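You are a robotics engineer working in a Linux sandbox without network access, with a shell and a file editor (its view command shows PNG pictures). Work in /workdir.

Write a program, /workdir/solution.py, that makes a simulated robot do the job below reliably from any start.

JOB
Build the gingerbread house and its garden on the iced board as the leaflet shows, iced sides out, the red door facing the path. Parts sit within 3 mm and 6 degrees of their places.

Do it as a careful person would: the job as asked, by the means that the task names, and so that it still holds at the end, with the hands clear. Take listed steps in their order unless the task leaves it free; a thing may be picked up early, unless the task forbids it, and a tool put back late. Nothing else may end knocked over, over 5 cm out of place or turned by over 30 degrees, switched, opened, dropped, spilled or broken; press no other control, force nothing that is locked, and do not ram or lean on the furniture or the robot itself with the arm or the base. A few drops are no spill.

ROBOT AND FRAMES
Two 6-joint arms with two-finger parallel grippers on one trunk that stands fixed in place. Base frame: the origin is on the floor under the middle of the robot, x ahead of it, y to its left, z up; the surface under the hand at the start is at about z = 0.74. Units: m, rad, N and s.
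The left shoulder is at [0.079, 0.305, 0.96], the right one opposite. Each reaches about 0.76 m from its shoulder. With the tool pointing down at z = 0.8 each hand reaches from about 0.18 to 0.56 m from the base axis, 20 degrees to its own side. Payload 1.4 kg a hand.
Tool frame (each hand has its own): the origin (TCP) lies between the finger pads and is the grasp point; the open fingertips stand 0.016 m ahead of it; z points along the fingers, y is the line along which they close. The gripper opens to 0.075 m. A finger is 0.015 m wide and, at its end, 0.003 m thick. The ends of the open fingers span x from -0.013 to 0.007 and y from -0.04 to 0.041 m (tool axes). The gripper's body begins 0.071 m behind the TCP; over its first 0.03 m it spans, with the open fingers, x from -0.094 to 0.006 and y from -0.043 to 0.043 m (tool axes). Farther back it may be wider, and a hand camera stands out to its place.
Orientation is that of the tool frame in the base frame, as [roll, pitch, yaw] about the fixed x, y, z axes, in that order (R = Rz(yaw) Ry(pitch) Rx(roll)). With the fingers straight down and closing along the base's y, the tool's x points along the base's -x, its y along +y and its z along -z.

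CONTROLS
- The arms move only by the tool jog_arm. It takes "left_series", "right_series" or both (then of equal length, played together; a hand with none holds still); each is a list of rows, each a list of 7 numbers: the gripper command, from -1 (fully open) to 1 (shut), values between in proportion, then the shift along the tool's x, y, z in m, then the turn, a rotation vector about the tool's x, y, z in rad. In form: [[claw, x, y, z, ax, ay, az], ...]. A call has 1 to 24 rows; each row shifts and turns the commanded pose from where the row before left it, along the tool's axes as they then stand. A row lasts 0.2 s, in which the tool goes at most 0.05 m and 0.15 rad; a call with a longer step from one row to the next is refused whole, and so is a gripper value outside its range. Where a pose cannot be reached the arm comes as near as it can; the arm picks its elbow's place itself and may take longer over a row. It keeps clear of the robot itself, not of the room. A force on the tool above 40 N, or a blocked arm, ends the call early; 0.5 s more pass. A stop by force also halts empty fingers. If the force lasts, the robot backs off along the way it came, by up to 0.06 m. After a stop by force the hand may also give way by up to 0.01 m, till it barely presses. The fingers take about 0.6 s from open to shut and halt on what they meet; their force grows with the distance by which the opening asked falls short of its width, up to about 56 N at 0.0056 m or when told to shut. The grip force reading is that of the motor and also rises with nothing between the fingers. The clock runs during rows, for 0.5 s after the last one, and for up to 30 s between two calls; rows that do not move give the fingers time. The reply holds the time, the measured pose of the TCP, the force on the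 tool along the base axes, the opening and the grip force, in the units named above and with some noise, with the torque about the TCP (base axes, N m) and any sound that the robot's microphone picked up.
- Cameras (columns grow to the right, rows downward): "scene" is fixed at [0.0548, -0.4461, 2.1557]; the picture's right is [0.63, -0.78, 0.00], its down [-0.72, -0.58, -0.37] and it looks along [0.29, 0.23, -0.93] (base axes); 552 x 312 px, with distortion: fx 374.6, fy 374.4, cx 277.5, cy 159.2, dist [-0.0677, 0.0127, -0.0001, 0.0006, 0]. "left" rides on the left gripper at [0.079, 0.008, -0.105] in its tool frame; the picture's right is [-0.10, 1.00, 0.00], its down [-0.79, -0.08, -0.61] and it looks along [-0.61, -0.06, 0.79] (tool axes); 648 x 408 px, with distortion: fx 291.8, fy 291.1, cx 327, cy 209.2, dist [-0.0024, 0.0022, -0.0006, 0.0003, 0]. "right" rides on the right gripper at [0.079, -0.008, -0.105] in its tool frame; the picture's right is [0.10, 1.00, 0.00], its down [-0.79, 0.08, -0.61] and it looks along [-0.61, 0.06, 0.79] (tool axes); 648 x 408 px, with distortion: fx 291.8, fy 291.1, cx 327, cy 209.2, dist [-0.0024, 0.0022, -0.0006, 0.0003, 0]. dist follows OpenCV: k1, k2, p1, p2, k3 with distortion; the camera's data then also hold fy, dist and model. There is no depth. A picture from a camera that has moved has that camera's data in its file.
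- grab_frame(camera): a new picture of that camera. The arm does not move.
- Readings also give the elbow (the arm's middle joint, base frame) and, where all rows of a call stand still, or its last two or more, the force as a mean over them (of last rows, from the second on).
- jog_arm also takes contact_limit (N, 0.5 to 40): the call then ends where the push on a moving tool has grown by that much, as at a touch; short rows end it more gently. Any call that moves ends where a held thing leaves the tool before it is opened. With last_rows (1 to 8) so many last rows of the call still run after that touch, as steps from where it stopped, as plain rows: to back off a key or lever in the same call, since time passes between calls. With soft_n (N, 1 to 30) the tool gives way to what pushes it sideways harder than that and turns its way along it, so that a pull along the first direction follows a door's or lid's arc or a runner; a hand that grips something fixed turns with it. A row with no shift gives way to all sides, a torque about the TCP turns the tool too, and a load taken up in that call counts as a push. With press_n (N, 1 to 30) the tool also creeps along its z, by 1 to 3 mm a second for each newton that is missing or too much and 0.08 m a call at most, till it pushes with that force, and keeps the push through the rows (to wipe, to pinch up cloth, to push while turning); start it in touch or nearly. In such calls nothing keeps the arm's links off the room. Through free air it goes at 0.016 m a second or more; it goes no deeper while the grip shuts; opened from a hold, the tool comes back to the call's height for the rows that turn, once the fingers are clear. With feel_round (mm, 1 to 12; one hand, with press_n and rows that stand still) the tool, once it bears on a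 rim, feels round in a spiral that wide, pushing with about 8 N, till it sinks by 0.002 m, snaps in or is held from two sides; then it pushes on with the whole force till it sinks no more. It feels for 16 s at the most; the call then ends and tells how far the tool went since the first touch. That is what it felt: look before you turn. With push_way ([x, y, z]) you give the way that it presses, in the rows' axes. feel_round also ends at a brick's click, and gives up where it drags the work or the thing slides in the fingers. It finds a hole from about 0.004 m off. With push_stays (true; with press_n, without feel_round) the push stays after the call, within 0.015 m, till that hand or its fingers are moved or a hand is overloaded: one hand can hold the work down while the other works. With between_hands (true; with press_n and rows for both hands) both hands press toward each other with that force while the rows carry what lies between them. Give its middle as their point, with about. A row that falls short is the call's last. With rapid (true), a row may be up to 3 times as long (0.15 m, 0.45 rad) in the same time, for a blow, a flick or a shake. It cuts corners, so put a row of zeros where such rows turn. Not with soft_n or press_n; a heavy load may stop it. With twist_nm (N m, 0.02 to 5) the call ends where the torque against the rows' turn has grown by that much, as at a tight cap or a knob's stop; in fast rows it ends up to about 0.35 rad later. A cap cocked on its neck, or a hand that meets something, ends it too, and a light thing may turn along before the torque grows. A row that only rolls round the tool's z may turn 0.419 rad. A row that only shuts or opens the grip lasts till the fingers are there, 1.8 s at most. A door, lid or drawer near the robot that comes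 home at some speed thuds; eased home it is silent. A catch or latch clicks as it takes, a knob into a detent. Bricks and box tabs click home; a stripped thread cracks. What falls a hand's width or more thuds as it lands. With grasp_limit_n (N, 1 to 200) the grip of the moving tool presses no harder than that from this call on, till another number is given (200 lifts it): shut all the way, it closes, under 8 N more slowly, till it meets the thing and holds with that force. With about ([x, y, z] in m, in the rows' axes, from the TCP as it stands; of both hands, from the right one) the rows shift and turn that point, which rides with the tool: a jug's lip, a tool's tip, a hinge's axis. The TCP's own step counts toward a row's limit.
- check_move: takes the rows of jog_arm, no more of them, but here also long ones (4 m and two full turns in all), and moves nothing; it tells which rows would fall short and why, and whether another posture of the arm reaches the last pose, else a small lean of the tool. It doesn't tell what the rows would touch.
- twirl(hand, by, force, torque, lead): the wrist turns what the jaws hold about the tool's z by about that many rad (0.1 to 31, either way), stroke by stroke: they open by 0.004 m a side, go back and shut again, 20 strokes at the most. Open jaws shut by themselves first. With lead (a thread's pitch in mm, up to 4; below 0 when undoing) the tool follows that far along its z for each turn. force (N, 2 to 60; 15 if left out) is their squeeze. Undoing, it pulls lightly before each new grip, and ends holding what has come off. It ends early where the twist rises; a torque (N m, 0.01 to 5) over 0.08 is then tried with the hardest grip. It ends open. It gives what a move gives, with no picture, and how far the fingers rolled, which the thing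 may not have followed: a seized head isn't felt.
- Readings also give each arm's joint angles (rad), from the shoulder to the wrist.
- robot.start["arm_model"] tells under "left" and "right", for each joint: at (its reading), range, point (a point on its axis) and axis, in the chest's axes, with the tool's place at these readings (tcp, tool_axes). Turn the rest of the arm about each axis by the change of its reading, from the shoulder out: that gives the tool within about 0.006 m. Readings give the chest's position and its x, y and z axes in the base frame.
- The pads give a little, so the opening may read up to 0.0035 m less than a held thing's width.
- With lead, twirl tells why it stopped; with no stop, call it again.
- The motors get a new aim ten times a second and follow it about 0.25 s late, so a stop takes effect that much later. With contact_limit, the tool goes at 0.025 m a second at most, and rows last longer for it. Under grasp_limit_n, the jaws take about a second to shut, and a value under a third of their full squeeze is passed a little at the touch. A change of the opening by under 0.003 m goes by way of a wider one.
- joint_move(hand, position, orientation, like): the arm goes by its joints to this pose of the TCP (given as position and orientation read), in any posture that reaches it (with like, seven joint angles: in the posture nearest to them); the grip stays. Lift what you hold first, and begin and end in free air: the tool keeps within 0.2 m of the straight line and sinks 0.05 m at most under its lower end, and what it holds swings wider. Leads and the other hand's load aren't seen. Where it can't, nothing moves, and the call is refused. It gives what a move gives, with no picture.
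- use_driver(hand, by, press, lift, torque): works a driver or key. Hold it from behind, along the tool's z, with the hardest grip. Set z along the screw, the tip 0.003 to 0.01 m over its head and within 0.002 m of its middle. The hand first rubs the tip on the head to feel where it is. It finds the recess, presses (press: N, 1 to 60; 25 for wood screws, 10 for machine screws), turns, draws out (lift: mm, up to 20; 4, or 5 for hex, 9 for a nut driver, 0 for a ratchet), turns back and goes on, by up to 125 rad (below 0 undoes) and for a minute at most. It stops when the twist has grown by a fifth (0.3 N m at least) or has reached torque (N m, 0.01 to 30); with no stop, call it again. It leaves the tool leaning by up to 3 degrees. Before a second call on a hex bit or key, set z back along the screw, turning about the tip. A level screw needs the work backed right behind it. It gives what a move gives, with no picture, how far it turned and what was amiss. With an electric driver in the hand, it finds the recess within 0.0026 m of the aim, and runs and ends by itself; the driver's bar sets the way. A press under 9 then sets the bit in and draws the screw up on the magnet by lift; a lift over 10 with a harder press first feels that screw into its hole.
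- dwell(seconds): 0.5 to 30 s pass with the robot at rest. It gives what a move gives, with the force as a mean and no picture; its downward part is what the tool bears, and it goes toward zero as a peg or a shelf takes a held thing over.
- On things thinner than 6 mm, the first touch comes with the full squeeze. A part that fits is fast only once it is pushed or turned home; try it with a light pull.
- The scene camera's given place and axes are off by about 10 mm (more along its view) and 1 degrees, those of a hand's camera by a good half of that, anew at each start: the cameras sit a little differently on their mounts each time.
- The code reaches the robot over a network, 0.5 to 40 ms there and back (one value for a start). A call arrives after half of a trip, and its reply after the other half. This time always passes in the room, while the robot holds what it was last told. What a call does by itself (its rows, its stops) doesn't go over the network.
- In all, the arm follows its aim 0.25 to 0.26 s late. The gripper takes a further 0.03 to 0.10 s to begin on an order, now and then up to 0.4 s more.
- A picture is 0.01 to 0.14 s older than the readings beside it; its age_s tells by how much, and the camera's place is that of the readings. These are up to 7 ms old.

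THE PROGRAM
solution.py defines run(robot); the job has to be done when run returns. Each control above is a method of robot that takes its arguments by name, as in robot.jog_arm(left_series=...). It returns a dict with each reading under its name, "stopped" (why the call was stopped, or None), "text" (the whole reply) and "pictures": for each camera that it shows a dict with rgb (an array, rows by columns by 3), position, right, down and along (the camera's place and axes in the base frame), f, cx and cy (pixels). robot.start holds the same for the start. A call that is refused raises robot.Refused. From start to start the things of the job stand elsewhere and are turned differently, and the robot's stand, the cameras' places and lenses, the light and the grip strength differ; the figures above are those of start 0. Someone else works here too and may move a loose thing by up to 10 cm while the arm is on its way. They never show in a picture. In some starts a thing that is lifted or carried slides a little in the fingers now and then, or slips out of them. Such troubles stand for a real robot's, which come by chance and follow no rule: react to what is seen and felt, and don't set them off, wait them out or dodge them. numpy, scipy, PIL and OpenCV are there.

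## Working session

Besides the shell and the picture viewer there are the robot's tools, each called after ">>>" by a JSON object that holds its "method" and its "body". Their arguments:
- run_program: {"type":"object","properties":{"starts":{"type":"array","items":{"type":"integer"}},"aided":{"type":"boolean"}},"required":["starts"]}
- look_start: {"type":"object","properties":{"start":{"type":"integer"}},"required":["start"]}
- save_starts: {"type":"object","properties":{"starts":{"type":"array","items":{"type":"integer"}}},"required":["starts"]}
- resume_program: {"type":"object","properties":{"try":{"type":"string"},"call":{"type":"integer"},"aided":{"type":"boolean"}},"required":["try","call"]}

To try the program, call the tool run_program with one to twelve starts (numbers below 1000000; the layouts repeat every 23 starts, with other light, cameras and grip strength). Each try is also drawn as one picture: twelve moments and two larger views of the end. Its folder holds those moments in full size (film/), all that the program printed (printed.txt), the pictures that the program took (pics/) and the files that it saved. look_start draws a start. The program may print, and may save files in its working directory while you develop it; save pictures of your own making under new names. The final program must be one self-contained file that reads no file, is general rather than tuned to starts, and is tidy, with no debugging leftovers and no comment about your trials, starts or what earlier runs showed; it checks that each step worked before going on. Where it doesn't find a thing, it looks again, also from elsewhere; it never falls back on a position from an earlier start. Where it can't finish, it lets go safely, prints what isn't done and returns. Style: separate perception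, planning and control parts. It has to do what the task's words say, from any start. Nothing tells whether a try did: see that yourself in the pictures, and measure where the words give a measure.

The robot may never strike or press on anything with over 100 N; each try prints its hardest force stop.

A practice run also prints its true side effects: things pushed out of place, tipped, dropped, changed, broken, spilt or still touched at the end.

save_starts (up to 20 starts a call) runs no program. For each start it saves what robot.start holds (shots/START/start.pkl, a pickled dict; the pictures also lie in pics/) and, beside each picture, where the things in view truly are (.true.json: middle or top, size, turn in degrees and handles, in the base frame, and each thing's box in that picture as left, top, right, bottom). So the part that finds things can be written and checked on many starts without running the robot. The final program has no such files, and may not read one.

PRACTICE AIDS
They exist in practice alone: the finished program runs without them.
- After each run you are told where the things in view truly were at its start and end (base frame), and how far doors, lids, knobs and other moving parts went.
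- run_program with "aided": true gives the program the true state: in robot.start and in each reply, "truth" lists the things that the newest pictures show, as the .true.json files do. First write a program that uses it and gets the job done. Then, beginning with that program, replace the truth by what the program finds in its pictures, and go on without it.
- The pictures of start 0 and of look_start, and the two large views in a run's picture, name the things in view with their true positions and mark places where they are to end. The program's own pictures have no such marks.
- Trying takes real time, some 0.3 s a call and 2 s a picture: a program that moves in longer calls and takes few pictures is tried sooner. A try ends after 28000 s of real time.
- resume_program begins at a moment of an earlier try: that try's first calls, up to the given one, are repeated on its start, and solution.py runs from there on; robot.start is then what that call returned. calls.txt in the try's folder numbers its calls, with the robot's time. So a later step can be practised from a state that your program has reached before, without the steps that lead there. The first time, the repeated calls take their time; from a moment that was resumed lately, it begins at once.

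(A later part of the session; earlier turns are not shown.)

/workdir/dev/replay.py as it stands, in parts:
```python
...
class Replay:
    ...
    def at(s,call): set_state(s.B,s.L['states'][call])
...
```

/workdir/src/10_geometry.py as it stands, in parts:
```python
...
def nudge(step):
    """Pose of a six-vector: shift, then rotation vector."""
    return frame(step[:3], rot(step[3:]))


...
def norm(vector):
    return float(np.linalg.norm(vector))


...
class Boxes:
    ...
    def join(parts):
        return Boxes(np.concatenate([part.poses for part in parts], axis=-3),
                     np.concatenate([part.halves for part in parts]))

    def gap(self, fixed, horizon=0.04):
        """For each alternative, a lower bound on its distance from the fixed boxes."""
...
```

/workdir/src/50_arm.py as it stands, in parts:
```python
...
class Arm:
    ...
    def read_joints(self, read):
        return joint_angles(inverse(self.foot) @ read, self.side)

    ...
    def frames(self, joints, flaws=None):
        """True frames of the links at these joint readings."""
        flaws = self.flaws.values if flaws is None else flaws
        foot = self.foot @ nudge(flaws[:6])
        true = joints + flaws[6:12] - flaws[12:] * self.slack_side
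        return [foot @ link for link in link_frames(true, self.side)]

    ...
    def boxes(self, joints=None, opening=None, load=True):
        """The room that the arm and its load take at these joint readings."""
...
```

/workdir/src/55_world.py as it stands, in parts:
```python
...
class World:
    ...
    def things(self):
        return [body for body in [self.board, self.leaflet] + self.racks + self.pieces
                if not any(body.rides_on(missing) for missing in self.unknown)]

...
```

View /workdir/runs/040_start21/film.png

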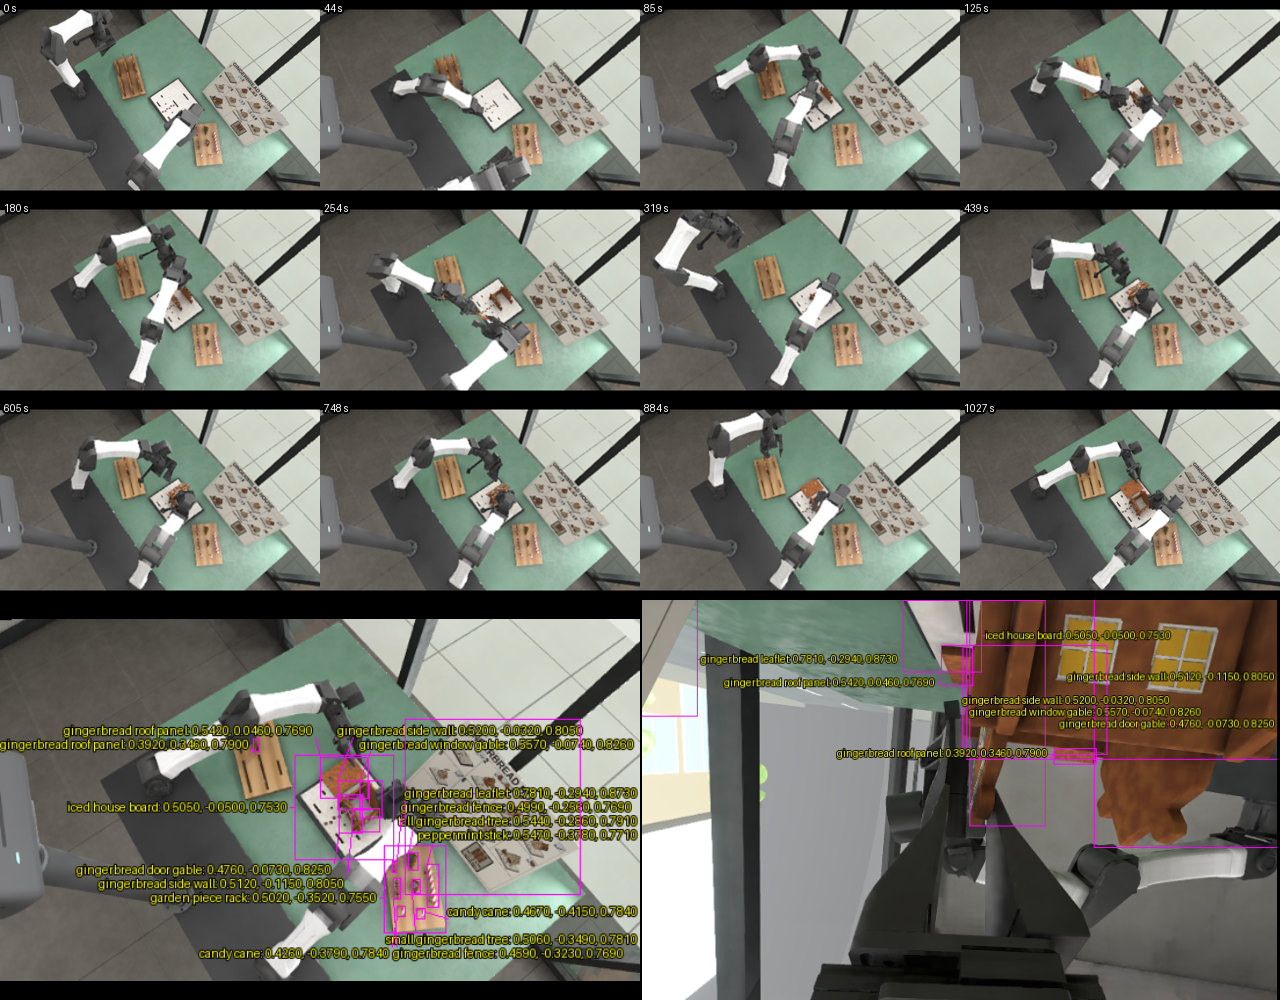

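```bash
cd /workdir && cat dev/truth.py dev/err.py dev/fit.py dev/pic.py dev/replay.py; sed -n 295,325p src/40_vision.py; python3 dev/truth.py 040_start21 "door gable" 190 330
```

```text
"""truth.py RUN name c0 c1 : truth of a thing over calls"""
import sys,pickle,zlib,glob,numpy as np
L=pickle.loads(zlib.decompress(open(glob.glob('/workdir/runs/%s*'%sys.argv[1])[0]+'/log.pkl','rb').read()))
for c in range(int(sys.argv[3]),int(sys.argv[4])+1):
    n,kw,k=L['log'][c-1-L['call0']]
    T=[(np.round(np.array(t['centre'])*1e3,1).tolist(),t.get('yaw'),t.get('tilt')) for t in (k.get('truth') or []) if sys.argv[2] in t['name']]
    g=' '.join('%s %s w%.1f f%.1f'%(a[0],np.round(np.array(k[a+'_position'])*1e3).astype(int),k[a+'_grip_width']*1e3,k[a+'_finger_force']) for a in ('left','right') if a+'_position' in k and (a+'_series' in kw))
    print(c,n[:4],kw.get('camera',''),g,T,(k.get('stopped') or '')[:60])
"""err.py RUN i0 i1 : after each fit, the held piece's middle against the truth (board-relative), in the tool's axes"""
exec(open('/workdir/dev/replay.py').read())
KEY={'door gable':'door gable','window gable':'window gable','wall':'side wall','roof':'roof panel','stick':'peppermint','cane':'candy cane','fence':'fence','tall tree':'tall ginger','small tree':'small ginger'}
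def true_board(R):
    for n,kw,k in R.L['log']:
        for t in k.get('truth') or []:
            if 'board' in t['name']: return shift(*t['centre'][:2],BOARD_Z)@FACING
def true_error(R,call,piece):
    to=true_board(R)@inverse(R.W.board.pose);m=apply(to,piece.middle)
    T=[t for t in R.reply(call).get('truth') or [] if KEY[piece.name] in t['name'] and 'rack' not in t['name']]
    if not T: return None
    t=min(T,key=lambda t:norm(t['centre']-m));up=(to@piece.pose)[:3,2]
    return to[:3,:3].T@(m-t['centre']),np.degrees(np.arccos(up[2]))-t['tilt']
if __name__=='__main__':
    R=Replay(sys.argv[1]);W=R.W;last=None
    for i in range(int(sys.argv[2]),int(sys.argv[3])+1):
        f=R.L['fits'][i]
        if f['views']==last: continue
        last=f['views'];j=i
        while j+1<len(R.L['fits']) and R.L['fits'][j+1]['views']==last: j+=1
        R.before_fit(i);arm=next((a for a in W.arms if a.held),None)
        if not arm: continue
        p=arm.held;e0=true_error(R,f['views'][0][0],p);l0=p.local
        F=R.fit(j if j-i==4 else i);e1=true_error(R,f['views'][0][0],p)
        if e0 is None: continue
        A=arm.tool.pose[:3,:3].T*1e3
        print(i,j-i,p.name,arm.name[0],' '.join('%d%s'%(c,n[0]) for c,n in last),'before',np.round(A@e0[0],1),'%.1f'%e0[1],'after',np.round(A@e1[0],1),'%.1f'%e1[1],'in hand',np.round(offset(inverse(l0),inverse(p.local))*1e3).astype(int),'%d/%.2f'%F.agreement([p]))
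"""fit.py RUN fitindex... : photo, model, overlay for each view"""
exec(open('/workdir/dev/replay.py').read())
R=Replay(sys.argv[1]);ims=[]
for i in sys.argv[2:]:
    F=R.fit(int(i))
    for e in F.edges:
        v=e.view.but(bodies=R.W.bodies());o=overlay(e,1)
        ims+=[o,synth(v)]
mont(ims,2,'tmp/a.png')
"""pic.py RUN cols scale call[:cam][:x0,y0,x1,y1] ... -> tmp/a.png ; calls are hook call numbers"""
import os
if os.path.exists("/workdir/tmp/a.png"): os.remove("/workdir/tmp/a.png")
import sys,glob,json,cv2,numpy as np,re
sys.path.insert(0,'/workdir/tmp')
from mont import mont
import pickle,zlib
def pics_of(run):
    d=glob.glob('/workdir/runs/%s*'%run)[0]
    L=pickle.loads(zlib.decompress(open(d+'/log.pkl','rb').read()))
    fs=[f for f in sorted(glob.glob(d+'/pics/*.png'),key=lambda f:int(f.split('/')[-1].split('_')[0])) if not f.split('/')[-1].startswith('000_')]
    calls=[(i+1+L['call0'],kw['camera']) for i,(n,kw,k) in enumerate(L['log']) if n=='grab_frame']
    fs=fs[len(fs)-len(calls):] if calls else []
    P={c:f for (c,cam),f in zip(calls,fs)}
    for (c,cam),f in zip(calls,fs): assert cam in f,(c,cam,f)
    return d,L,P
if __name__=='__main__':
    d,L,P=pics_of(sys.argv[1]);ims=[];lab=[]
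    for a in sys.argv[4:]:
        p=a.split(':');f=P[int(p[0])];I=cv2.imread(f)
        if 'scene' not in f: I=np.ascontiguousarray(I[::-1,::-1])
        if len(p)>1: x0,y0,x1,y1=map(int,p[1].split(','));I=I[y0:y1,x0:x1]
        ims.append(I);lab.append(p[0]+f.split('_')[-1][0])
    mont(ims,int(sys.argv[2]),'/workdir/tmp/a.png',float(sys.argv[3]),lab)
"""Offline: restore a run's fit and draw it.  exec(open('dev/replay.py').read()); R=Replay('025')"""
exec(open('/workdir/dev/lib.py').read())
sys.path.insert(0,'/workdir/dev')
import zlib
from pic import pics_of
_h=open('/workdir/dev/hooks.py').read()
exec(_h[_h.index('def all_bodies'):_h.index('def mark')])
_PL=[]
class Replay:
    def __init__(s,run):
        s.dir,s.L,s.P=pics_of(run);st=copy.deepcopy(s.L['start'])
        for c,p in st['pictures'].items():
            f=s.dir+'/pics/000_%s.png'%c
            p['rgb']=cv2.imread(f)[:,:,::-1].copy() if _g.glob(f) else np.zeros(p['rgb'],np.uint8)
        class R: start=st
        s.B=Builder(R);s.W=s.B.world
    def reply(s,call): return s.L['log'][call-1-s.L['call0']][2]
    def view(s,call,cam=None):
        W=s.W
        if call==0:
            cam=cam or 'scene';p=s.B.start['pictures'][cam]
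        else:
            name,kw,k=s.L['log'][call-1-s.L['call0']];cam=kw['camera']
            p=dict(k['pictures'][cam],rgb=cv2.imread(s.P[call])[:,:,::-1].copy())
        return View(p,{'scene':W.overhead,'left':W.arms[0].camera,'right':W.arms[1].camera}[cam],W.bodies())
    def at(s,call): set_state(s.B,s.L['states'][call])
    def before_fit(s,i):
        f=s.L['fits'][i];S=dict(f['state']);c=S['cov']
        if c.ndim==1:
            n=int((np.sqrt(8*len(c)+1)-1)/2);M=np.zeros((n,n));M[np.triu_indices(n)]=c;S['cov']=M+M.T-np.diag(M.diagonal())
        set_state(s.B,S);L=all_bodies(s.W)
        return [s.view(*v) for v in f['views']],[L[k] for k in f['wanted']],f['stages']
    def fit(s,i):
        V,wanted,stages=s.before_fit(i);F=Fit(s.W.belief,V,wanted,stages);F.accept();return F
def crop(I,box,scale=1):
    x0,y0,x1,y1=[int(v*scale) for v in box];return I[y0:y1,x0:x1]
def photo(v):
    I=np.clip(v.photo,0,255).astype(np.uint8)[:,:,::-1];return np.ascontiguousarray(I[::-1,::-1] if v.size[0]>600 else I)
def outline(v,s=4,bodies=None):
    """photo enlarged, with the model's face borders"""
    w=v.but(lens=scaled_lens(v.lens,s/2),size=(v.size[0]*s//2,v.size[1]*s//2));D=Drawing(w,1);F=D.faces
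    I=cv2.resize(np.clip(v.photo,0,255).astype(np.uint8)[:,:,::-1],None,fx=s,fy=s,interpolation=cv2.INTER_CUBIC)
    key=D.bodies[F]*100+D.paints[F]
    e=np.zeros(F.shape,bool);e[1:]|=key[1:]!=key[:-1];e[:,1:]|=key[:,1:]!=key[:,:-1]
    I[e]=(0.4*I[e]+0.6*np.array([255,255,0])).astype(np.uint8)
    return np.ascontiguousarray(I[::-1,::-1]) if v.size[0]>600 else I
        rows, root = self.slots[thing], np.diag(sigma)
        if pivot is not None:
            local = inverse(thing.pose) @ pivot
            axes = local[:3, :3]
            root = np.block([[axes, np.cross(local[:3, 3], axes.T).T], [0 * axes, axes]]) @ root
        self.covariance[np.ix_(rows, rows)] += root @ root.T

    def predict(self, thing, sources, gain, noise):
        """The thing's error becomes gain times its sources' errors, plus noise."""
        rows, origin = self.slots[thing], self.rows(sources)
        self.covariance[rows] = gain @ self.covariance[origin]
        self.covariance[:, rows] = self.covariance[:, origin] @ gain.T
        self.covariance[np.ix_(rows, rows)] += noise

    def update(self, things, step, covariance):
        """Some things were measured; all that is tied to them follows."""
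        before = self.about(things)
        gain = np.linalg.solve(before, self.covariance[self.rows(things)]).T
        after = self.covariance - gain @ (before - covariance) @ gain.T
        self.covariance = (after + after.T) / 2
        for thing, rows in self.slots.items():
            thing.move(gain[rows] @ step)


def best_guess(merit, jacobian, centre, covariance, reach):
    """Among draws from the prior, the nudge that puts most edges on their like."""
    rng = np.random.default_rng(0)
    root = np.linalg.cholesky(covariance)
    root = root @ np.linalg.svd(jacobian @ root, full_matrices=False)[2][:7].T
    soft = cv2.GaussianBlur(cv2.dilate(merit.astype(np.float32), np.ones((1, 3))), (9, 1), 1.6)
    soft = np.pad(soft - 0.7 * soft.mean(axis=1, keepdims=True), ((0, 0), (1, 1)))
190 grab left  [([500.0, -51.0, 815.0], -91.0, 0)] 
191 jog_  r [525 -83 819] w13.8 f0.0 [([500.0, -51.0, 815.0], -91.0, 0)] 
192 jog_  r [514 -80 862] w13.8 f0.0 [([500.0, -51.0, 815.0], -91.0, 0)] 
193 grab right  [([500.0, -51.0, 815.0], -91.0, 0)] 
194 grab left  [([500.0, -51.0, 815.0], -91.0, 0)] 
195 jog_  l [ 275  367 1127] w74.7 f0.1 [([500.0, -51.0, 815.0], -91.0, 0)] 
196 jog_  r [324 206 913] w13.8 f0.0 [([477.0, -22.0, 825.0], -116.0, 0)] 
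197 jog_  r [324 206 913] w0.4 f41.7 [([477.0, -22.0, 825.0], -116.0, 0)] 
198 jog_  r [323 206 913] w21.1 f0.1 [([477.0, -22.0, 825.0], -116.0, 0)] 
199 grab right  [([477.0, -22.0, 825.0], -116.0, 0)] 
200 jog_  r [ 287 -361 1128] w21.1 f0.0 [([477.0, -22.0, 825.0], -116.0, 0)] 
201 jog_  r [ 273 -368 1128] w21.1 f0.1 [([477.0, -22.0, 825.0], -116.0, 0)] 
202 jog_  l [271 326 932] w74.7 f0.0 [([477.0, -22.0, 825.0], -116.0, 0)] 
203 grab left  [([477.0, -22.0, 825.0], -116.0, 0)] 
204 jog_  r [ 273 -367 1128] w0.0 f42.0 [([477.0, -22.0, 825.0], -116.0, 0)] 
205 jog_  r [ 272 -367 1128] w21.0 f0.0 [([477.0, -22.0, 825.0], -116.0, 0)] 
206 jog_  r [324 201 875] w21.0 f0.1 [([477.0, -22.0, 825.0], -116.0, 0)] 
207 jog_  r [326 205 869] w21.0 f0.1 [([477.0, -22.0, 825.0], -116.0, 0)] 
208 grab right  [([477.0, -22.0, 825.0], -116.0, 0)] 
209 jog_  r [321 207 871] w21.0 f0.0 [([477.0, -22.0, 825.0], -116.0, 0)] 
210 jog_  r [324 224 837] w21.0 f0.1 [([477.0, -22.0, 825.0], -116.0, 0)] 
211 grab right  [([477.0, -22.0, 825.0], -116.0, 0)] 
212 jog_  r [330 224 834] w21.0 f0.0 [([477.0, -22.0, 825.0], -116.0, 0)] 
213 jog_  r [331 225 834] w21.0 f0.1 [([477.0, -22.0, 825.0], -116.0, 0)] 
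214 jog_  r [331 226 834] w21.0 f0.0 [([477.0, -22.0, 825.0], -116.0, 0)] 
215 jog_  r [331 226 834] w21.0 f0.1 [([477.0, -22.0, 825.0], -116.0, 0)] 
216 jog_  r [331 226 834] w6.7 f4.8 [([477.0, -22.0, 825.0], -116.0, 0)] 
217 jog_  r [329 223 856] w6.7 f4.6 [([477.0, -22.0, 825.0], -116.0, 0)] 
218 jog_  r [530   4 915] w6.7 f4.7 [([477.0, -22.0, 825.0], -116.0, 0)] 
219 jog_  l [484  66 924] w74.7 f0.1 [([477.0, -22.0, 825.0], -116.0, 0)] 
220 grab right  [([477.0, -22.0, 825.0], -116.0, 0)] 
221 grab left  [([477.0, -22.0, 825.0], -116.0, 0)] 
222 jog_  r [535 -12 906] w6.8 f5.3 [([479.0, -27.0, 826.0], -117.0, 2)] 
223 grab right  [([479.0, -27.0, 826.0], -117.0, 2)] 
224 grab left  [([479.0, -27.0, 826.0], -117.0, 2)] 
225 jog_  r [534 -19 903] w7.4 f8.9 [([478.0, -34.0, 826.0], -117.0, 2)] 
226 jog_  r [529  -7 904] w7.1 f4.4 [([476.0, -33.0, 825.0], -116.0, 0)] 
227 jog_  r [532 -17 900] w7.6 f7.9 [([477.0, -37.0, 826.0], -117.0, 2)] 
228 grab right  [([477.0, -37.0, 826.0], -117.0, 2)] 
229 grab left  [([477.0, -37.0, 826.0], -117.0, 2)] 
230 jog_  r [529  -8 904] w7.0 f4.6 [([476.0, -35.0, 825.0], -116.0, 0)] 
231 jog_  r [531 -18 900] w7.3 f7.9 [([476.0, -39.0, 826.0], -116.0, 3)] 
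232 jog_  r [530 -10 904] w6.9 f4.6 [([476.0, -36.0, 825.0], -116.0, 0)] 
233 jog_  r [532 -18 900] w7.3 f7.7 [([476.0, -38.0, 826.0], -116.0, 2)] 
234 grab right  [([476.0, -39.0, 826.0], -116.0, 2)] 
235 grab left  [([476.0, -39.0, 826.0], -116.0, 2)] 
236 jog_  r [530 -10 905] w7.0 f4.4 [([476.0, -37.0, 825.0], -115.0, 0)] 
237 jog_  r [532 -18 901] w7.6 f7.8 [([476.0, -40.0, 826.0], -115.0, 3)] 
238 jog_  r [530  -9 904] w7.1 f5.1 [([475.0, -37.0, 825.0], -115.0, 0)] 
239 jog_  r [531 -18 900] w7.4 f8.1 [([476.0, -41.0, 826.0], -115.0, 3)] 
240 grab right  [([476.0, -41.0, 826.0], -115.0, 3)] 
241 grab left  [([476.0, -41.0, 826.0], -115.0, 3)] 
242 jog_  r [529  -9 903] w6.6 f5.3 [([475.0, -39.0, 825.0], -114.0, 0)] 
243 jog_  r [531 -18 900] w7.4 f7.7 [([476.0, -42.0, 826.0], -114.0, 3)] 
244 jog_  r [529 -10 903] w6.9 f5.0 [([475.0, -39.0, 825.0], -114.0, 0)] 
245 jog_  r [532 -19 900] w7.4 f8.0 [([476.0, -42.0, 826.0], -114.0, 2)] 
246 grab right  [([476.0, -42.0, 826.0], -114.0, 2)] 
247 grab left  [([476.0, -42.0, 826.0], -114.0, 2)] 
248 jog_  r [531  -9 904] w7.0 f4.7 [([475.0, -40.0, 825.0], -114.0, 0)] 
249 jog_  r [530 -19 899] w7.3 f8.4 [([475.0, -44.0, 826.0], -114.0, 3)] 
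250 jog_  r [530 -10 904] w7.0 f4.7 [([475.0, -41.0, 825.0], -113.0, 0)] 
251 jog_  r [530 -18 900] w7.6 f7.1 [([476.0, -43.0, 826.0], -114.0, 2)] 
252 grab right  [([476.0, -43.0, 826.0], -114.0, 2)] 
253 grab left  [([476.0, -43.0, 826.0], -114.0, 2)] 
254 jog_  r [529  -9 903] w6.7 f4.7 [([475.0, -42.0, 825.0], -112.0, 0)] 
255 jog_  r [531 -20 899] w7.4 f7.8 [([475.0, -45.0, 826.0], -113.0, 3)] 
256 jog_  r [530 -12 904] w7.0 f4.7 [([474.0, -42.0, 825.0], -112.0, 0)] 
257 jog_  r [531 -20 900] w7.5 f7.4 [([475.0, -45.0, 826.0], -113.0, 2)] 
258 grab right  [([475.0, -45.0, 826.0], -113.0, 2)] 
259 grab left  [([475.0, -45.0, 826.0], -113.0, 2)] 
260 jog_  r [529 -12 906] w6.6 f5.0 [([474.0, -43.0, 825.0], -112.0, 0)] 
261 jog_  r [530 -19 900] w7.3 f6.7 [([475.0, -45.0, 826.0], -112.0, 2)] 
262 jog_  r [528 -11 902] w6.9 f4.8 [([474.0, -44.0, 825.0], -112.0, 0)] 
263 jog_  r [531 -20 899] w7.1 f6.7 [([475.0, -46.0, 826.0], -112.0, 2)] 
264 grab right  [([475.0, -46.0, 826.0], -112.0, 2)] 
265 grab left  [([475.0, -46.0, 826.0], -112.0, 2)] 
266 jog_  r [529 -10 906] w7.0 f4.9 [([474.0, -44.0, 825.0], -111.0, 0)] 
267 jog_  r [532 -20 899] w7.2 f6.5 [([475.0, -47.0, 826.0], -111.0, 2)] 
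268 jog_  r [528 -10 902] w6.9 f5.0 [([474.0, -45.0, 825.0], -110.0, 0)] 
269 jog_  r [530 -20 898] w7.2 f6.3 [([475.0, -48.0, 826.0], -111.0, 3)] 
270 grab right  [([475.0, -48.0, 826.0], -111.0, 3)] 
271 grab left  [([475.0, -48.0, 826.0], -111.0, 3)] 
272 jog_  r [530 -11 903] w6.8 f5.0 [([474.0, -46.0, 825.0], -111.0, 0)] 
273 jog_  r [531 -21 898] w7.2 f6.1 [([474.0, -49.0, 826.0], -111.0, 2)] 
274 jog_  r [530 -12 902] w7.0 f4.6 [([474.0, -47.0, 825.0], -110.0, 0)] 
275 jog_  r [532 -22 899] w7.3 f7.0 [([474.0, -49.0, 826.0], -110.0, 2)] 
276 grab right  [([474.0, -49.0, 826.0], -110.0, 2)] 
277 grab left  [([474.0, -49.0, 826.0], -110.0, 2)] 
278 jog_  r [529 -12 905] w7.2 f5.0 [([474.0, -47.0, 825.0], -110.0, 0)] 
279 jog_  r [530 -20 898] w7.3 f6.5 [([475.0, -49.0, 826.0], -110.0, 2)] 
280 jog_  r [528 -12 901] w7.1 f4.6 [([473.0, -48.0, 825.0], -110.0, 0)] 
281 jog_  r [531 -22 898] w7.2 f7.0 [([474.0, -50.0, 826.0], -110.0, 2)] 
282 grab right  [([474.0, -50.0, 826.0], -110.0, 2)] 
283 grab left  [([474.0, -50.0, 826.0], -110.0, 2)] 
284 jog_  r [527 -13 901] w7.0 f4.6 [([473.0, -49.0, 825.0], -109.0, 0)] 
285 jog_  r [529 -23 898] w7.1 f5.6 [([474.0, -51.0, 826.0], -109.0, 2)] 
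286 jog_  r [527 -14 900] w6.9 f4.9 [([473.0, -49.0, 825.0], -109.0, 0)] 
287 jog_  r [528 -22 897] w7.2 f6.1 [([474.0, -52.0, 826.0], -109.0, 2)] 
288 grab right  [([474.0, -52.0, 826.0], -109.0, 2)] 
289 grab left  [([474.0, -52.0, 826.0], -109.0, 2)] 
290 jog_  r [529 -12 901] w6.9 f4.7 [([473.0, -50.0, 825.0], -109.0, 0)] 
291 jog_  r [530 -23 898] w7.0 f6.8 [([474.0, -53.0, 826.0], -109.0, 2)] 
292 jog_  r [528 -13 902] w6.9 f4.7 [([473.0, -50.0, 825.0], -108.0, 0)] 
293 jog_  r [531 -23 897] w6.9 f6.5 [([474.0, -53.0, 826.0], -109.0, 2)] 
294 grab right  [([474.0, -53.0, 826.0], -109.0, 2)] 
295 grab left  [([474.0, -53.0, 826.0], -109.0, 2)] 
296 jog_  r [530 -15 902] w6.9 f4.2 [([473.0, -51.0, 825.0], -108.0, 0)] 
297 jog_  r [531 -18 900] w6.9 f4.5 [([473.0, -51.0, 825.0], -108.0, 0)] 
298 jog_  l [498  33 930] w74.7 f0.0 [([473.0, -51.0, 825.0], -108.0, 0)] 
299 grab right  [([473.0, -51.0, 825.0], -108.0, 0)] 
300 grab left  [([473.0, -51.0, 825.0], -108.0, 0)] 
301 jog_  r [530 -19 898] w6.9 f4.6 [([473.0, -51.0, 825.0], -108.0, 0)] 
302 grab right  [([473.0, -51.0, 825.0], -108.0, 0)] 
303 grab left  [([473.0, -51.0, 825.0], -108.0, 0)] 
304 jog_  r [532 -25 897] w6.9 f6.2 [([474.0, -53.0, 826.0], -108.0, 2)] 
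305 jog_  r [529 -14 900] w6.9 f4.9 [([473.0, -51.0, 825.0], -108.0, 0)] 
306 jog_  r [531 -24 897] w7.1 f5.7 [([474.0, -53.0, 826.0], -108.0, 2)] 
307 grab right  [([474.0, -53.0, 826.0], -108.0, 2)] 
308 grab left  [([474.0, -53.0, 826.0], -108.0, 2)] 
309 jog_  r [530 -17 900] w6.8 f4.5 [([473.0, -52.0, 825.0], -108.0, 0)] 
310 jog_  r [531 -24 897] w7.3 f6.4 [([474.0, -54.0, 826.0], -108.0, 2)] 
311 jog_  r [529 -17 900] w6.9 f5.0 [([473.0, -52.0, 825.0], -107.0, 0)] 
312 jog_  r [531 -24 897] w7.1 f5.8 [([474.0, -54.0, 826.0], -108.0, 2)] 
313 grab right  [([474.0, -54.0, 826.0], -108.0, 2)] 
314 grab left  [([474.0, -54.0, 826.0], -108.0, 2)] 
315 jog_  r [530 -15 898] w6.9 f4.9 [([473.0, -53.0, 825.0], -107.0, 0)] 
316 jog_  r [532 -24 896] w7.3 f6.3 [([474.0, -55.0, 826.0], -107.0, 2)] 
317 jog_  r [529 -16 900] w6.8 f5.4 [([473.0, -53.0, 825.0], -107.0, 0)] 
318 jog_  r [530 -25 896] w7.2 f6.4 [([474.0, -55.0, 826.0], -107.0, 2)] 
319 grab right  [([474.0, -55.0, 826.0], -107.0, 2)] 
320 grab left  [([474.0, -55.0, 826.0], -107.0, 2)] 
321 jog_  r [529 -17 899] w7.0 f4.7 [([473.0, -54.0, 825.0], -107.0, 0)] 
322 jog_  r [532 -24 897] w7.1 f6.1 [([474.0, -56.0, 826.0], -107.0, 2)] 
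323 jog_  r [530 -17 900] w6.8 f5.3 [([473.0, -54.0, 825.0], -107.0, 0)] 
324 jog_  r [531 -24 896] w7.1 f6.3 [([474.0, -56.0, 826.0], -107.0, 2)] 
325 grab right  [([474.0, -56.0, 826.0], -107.0, 2)] 
326 grab left  [([474.0, -56.0, 826.0], -107.0, 2)] 
327 jog_  r [528 -16 899] w6.8 f4.9 [([473.0, -55.0, 825.0], -106.0, 0)] 
328 jog_  r [531 -24 895] w7.0 f6.7 [([474.0, -57.0, 826.0], -106.0, 2)] 
329 jog_  r [529 -17 898] w7.0 f4.9 [([473.0, -55.0, 825.0], -106.0, 0)] 
330 jog_  r [531 -25 896] w7.2 f6.5 [([474.0, -58.0, 826.0], -106.0, 2)] 
```

```bash
cd /workdir && cat > dev/path.py <<'E'
"""path.py RUN statecall call : commanded rows of a call, with the gap to the things"""
exec(open('/workdir/dev/replay.py').read())
R=Replay(sys.argv[1]);R.at(int(sys.argv[2]));W=R.W;c=int(sys.argv[3])
n,kw,k=R.L['log'][c-1];arm=W.arms['right_series' in kw];rows=kw[arm.name+'_series']
pose=R.B.drives[arm].command;print('joints',np.round(arm.joints,2))
for r in rows:
    pose=pose@nudge(np.array(r[1:]));q=arm.read_joints(pose);b=arm.boxes(q)
    g=[(round(float(b.gap(t.shape.boxes.at(t.pose)))*1e3),t.name) for t in W.things() if t is not arm.held]
    print(np.round(arm.frames(q)[-1][:3,3]*1e3).astype(int),np.round(q,2),min(g))
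print(k['text'][:700])
E
python3 dev/path.py 040_start21 194 196
```

```text
joints [0.46 0.85 1.07 0.91 1.72 0.46]
[504 -84 872] [0.47 0.84 1.03 0.95 1.71 0.46] (3, 'door gable')
[498 -84 891] [0.48 0.81 1.01 1.01 1.71 0.46] (10, 'door gable')
[492 -62 891] [0.52 0.81 1.01 0.99 1.7  0.42] (2, 'door gable')
[486 -40 891] [0.56 0.82 1.   0.97 1.68 0.38] (1, 'door gable')
[477 -19 891] [0.61 0.82 1.   0.95 1.67 0.34] (12, 'door gable')
[469   3 891] [0.65 0.83 0.99 0.93 1.65 0.3 ] (22, 'door gable')
[459  24 891] [0.7  0.83 0.99 0.91 1.64 0.26] (38, 'door gable')
[448  45 891] [0.74 0.84 0.98 0.89 1.63 0.22] (40, 'board')
[436  65 891] [0.78 0.84 0.98 0.87 1.61 0.18] (40, 'board')
[423  86 891] [0.83 0.85 0.97 0.85 1.6  0.14] (40, 'board')
[408 105 892] [0.87 0.85 0.97 0.83 1.58 0.1 ] (40, 'board')
[394 125 892] [0.91 0.86 0.95 0.81 1.57 0.06] (40, 'board')
[377 143 893] [0.96 0.86 0.96 0.79 1.55 0.02] (40, 'board')
[360 162 894] [ 1.    0.86  0.94  0.77  1.54 -0.03] (40, 'board')
[339 183 895] [ 1.05  0.87  0.94  0.75  1.52 -0.07] (40, 'board')
[327 193 895] [ 1.08  0.87  0.93  0.74  1.51 -0.1 ] (40, 'board')
[323 196 896] [ 1.09  0.87  0.93  0.74  1.51 -0.11] (40, 'board')
[323 196 896] [ 1.09  0.87  0.93  0.74  1.51 -0.11] (40, 'board')
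time: 323.1
left_position: [0.2753, 0.3669, 1.1268]
left_orientation: [3.006, 0.492, 3.105]
left_force: [0.4, -0.2, 0.0]
left_wrist_torque: [-0.01, -0.02, -0.01]
left_grip_width: 0.0747
left_finger_force: 0.1
left_joint angles: [-0.255, -0.309, 0.0, 1.504, 1.438, 1.566, -0.257]
left_elbow: [0.0031, 0.285, 1.2089]
right_position: [0.3244, 0.2059, 0.913]
right_orientation: [-3.122, 0.597, -1.937]
right_force: [0.3, -1.8, 0.2]
right_wrist_torque: [-0.01, 0.0, -0.01]
right_grip_width: 0.0138
right_finger_force: 0.0
right_joint angles: [1.082, 0.859, 0.0, 0.934, 0.752, 1.522, -0.101]
right_elbow: [0.1634, -0.1045, 1.131]
right joints allow a turn about the tool's z of: [2.094, -1.92]
chest positi
```

```bash
cd /workdir && python3 dev/fit.py 040_start22 123 && cp tmp/a.png tmp/b.png && python3 dev/fit.py 040_start11 161; cat dev/lib.py; cat tmp/mont.py
```

```text
import glob as _g,pickle,json,time,sys
import os
if os.path.exists("/workdir/tmp/a.png"): os.remove("/workdir/tmp/a.png")
for _f in sorted(_g.glob('/workdir/src/*.py')): exec(compile(open(_f).read(),_f,'exec'))
np.set_printoptions(precision=3,suppress=True,linewidth=170)
sys.path.insert(0,'/workdir/tmp')
from mont import mont
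def overlay(e,s=2):
    v=e.view;I=cv2.resize(np.clip(v.photo,0,255).astype(np.uint8)[:,:,::-1],None,fx=s,fy=s,interpolation=cv2.INTER_CUBIC)
    for p,o in zip(e.pixels,e.found() if len(e.pixels) else []):
        q=(p+.5)*s*e.shrink-.5
        cv2.circle(I,(int(q[0]*8),int(q[1]*8)),int(3*s),(0,255,0) if o else (255,0,255),-1,cv2.LINE_AA,3)
    return np.ascontiguousarray(I[::-1,::-1]) if v.size[0]>600 else I
def synth(v,learn=True):
    I=np.clip(Drawing(v,1).paint(v.photo,learn),0,255).astype(np.uint8)[:,:,::-1]
    return np.ascontiguousarray(I[::-1,::-1] if v.size[0]>600 else I)
def start_of(n): return pickle.load(open(f'/workdir/shots/{n}/start.pkl','rb'))
def truth_of(n):
    T={}
    for f in _g.glob(f'/workdir/shots/{n}/pics/*.true.json'):
        for t in json.load(open(f))['things']:
            for k,m in (('iced house board','board'),('wall panel rack','panel rack'),('garden piece rack','garden rack')):
                if t['name']==k: T[m]=(t['centre'][0],t['centre'][1],t['yaw'])
    return T
import sys,cv2,numpy as np
def mont(files,cols,out,scale=1,labels=None,rot=False):
    ims=[cv2.imread(f) if isinstance(f,str) else f for f in files]
    if rot: ims=[np.ascontiguousarray(i[::-1,::-1]) for i in ims]
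    ims=[cv2.resize(i,None,fx=scale,fy=scale,interpolation=cv2.INTER_CUBIC if scale>1 else cv2.INTER_AREA) for i in ims]
    h=max(i.shape[0] for i in ims);w=max(i.shape[1] for i in ims)
    rows=(len(ims)+cols-1)//cols
    M=np.zeros((rows*h,cols*w,3),np.uint8)
    for k,i in enumerate(ims):
        r,c=divmod(k,cols);M[r*h:r*h+i.shape[0],c*w:c*w+i.shape[1]]=i
        if labels: cv2.putText(M,str(labels[k]),(c*w+4,r*h+16),0,0.55,(0,255,255),2)
    cv2.imwrite(out,M)
if __name__=='__main__':
    mont(sys.argv[4:],int(sys.argv[2]),sys.argv[1],float(sys.argv[3]),[f.split('/')[-1][:-4] for f in sys.argv[4:]])
```

View /workdir/tmp/b.png

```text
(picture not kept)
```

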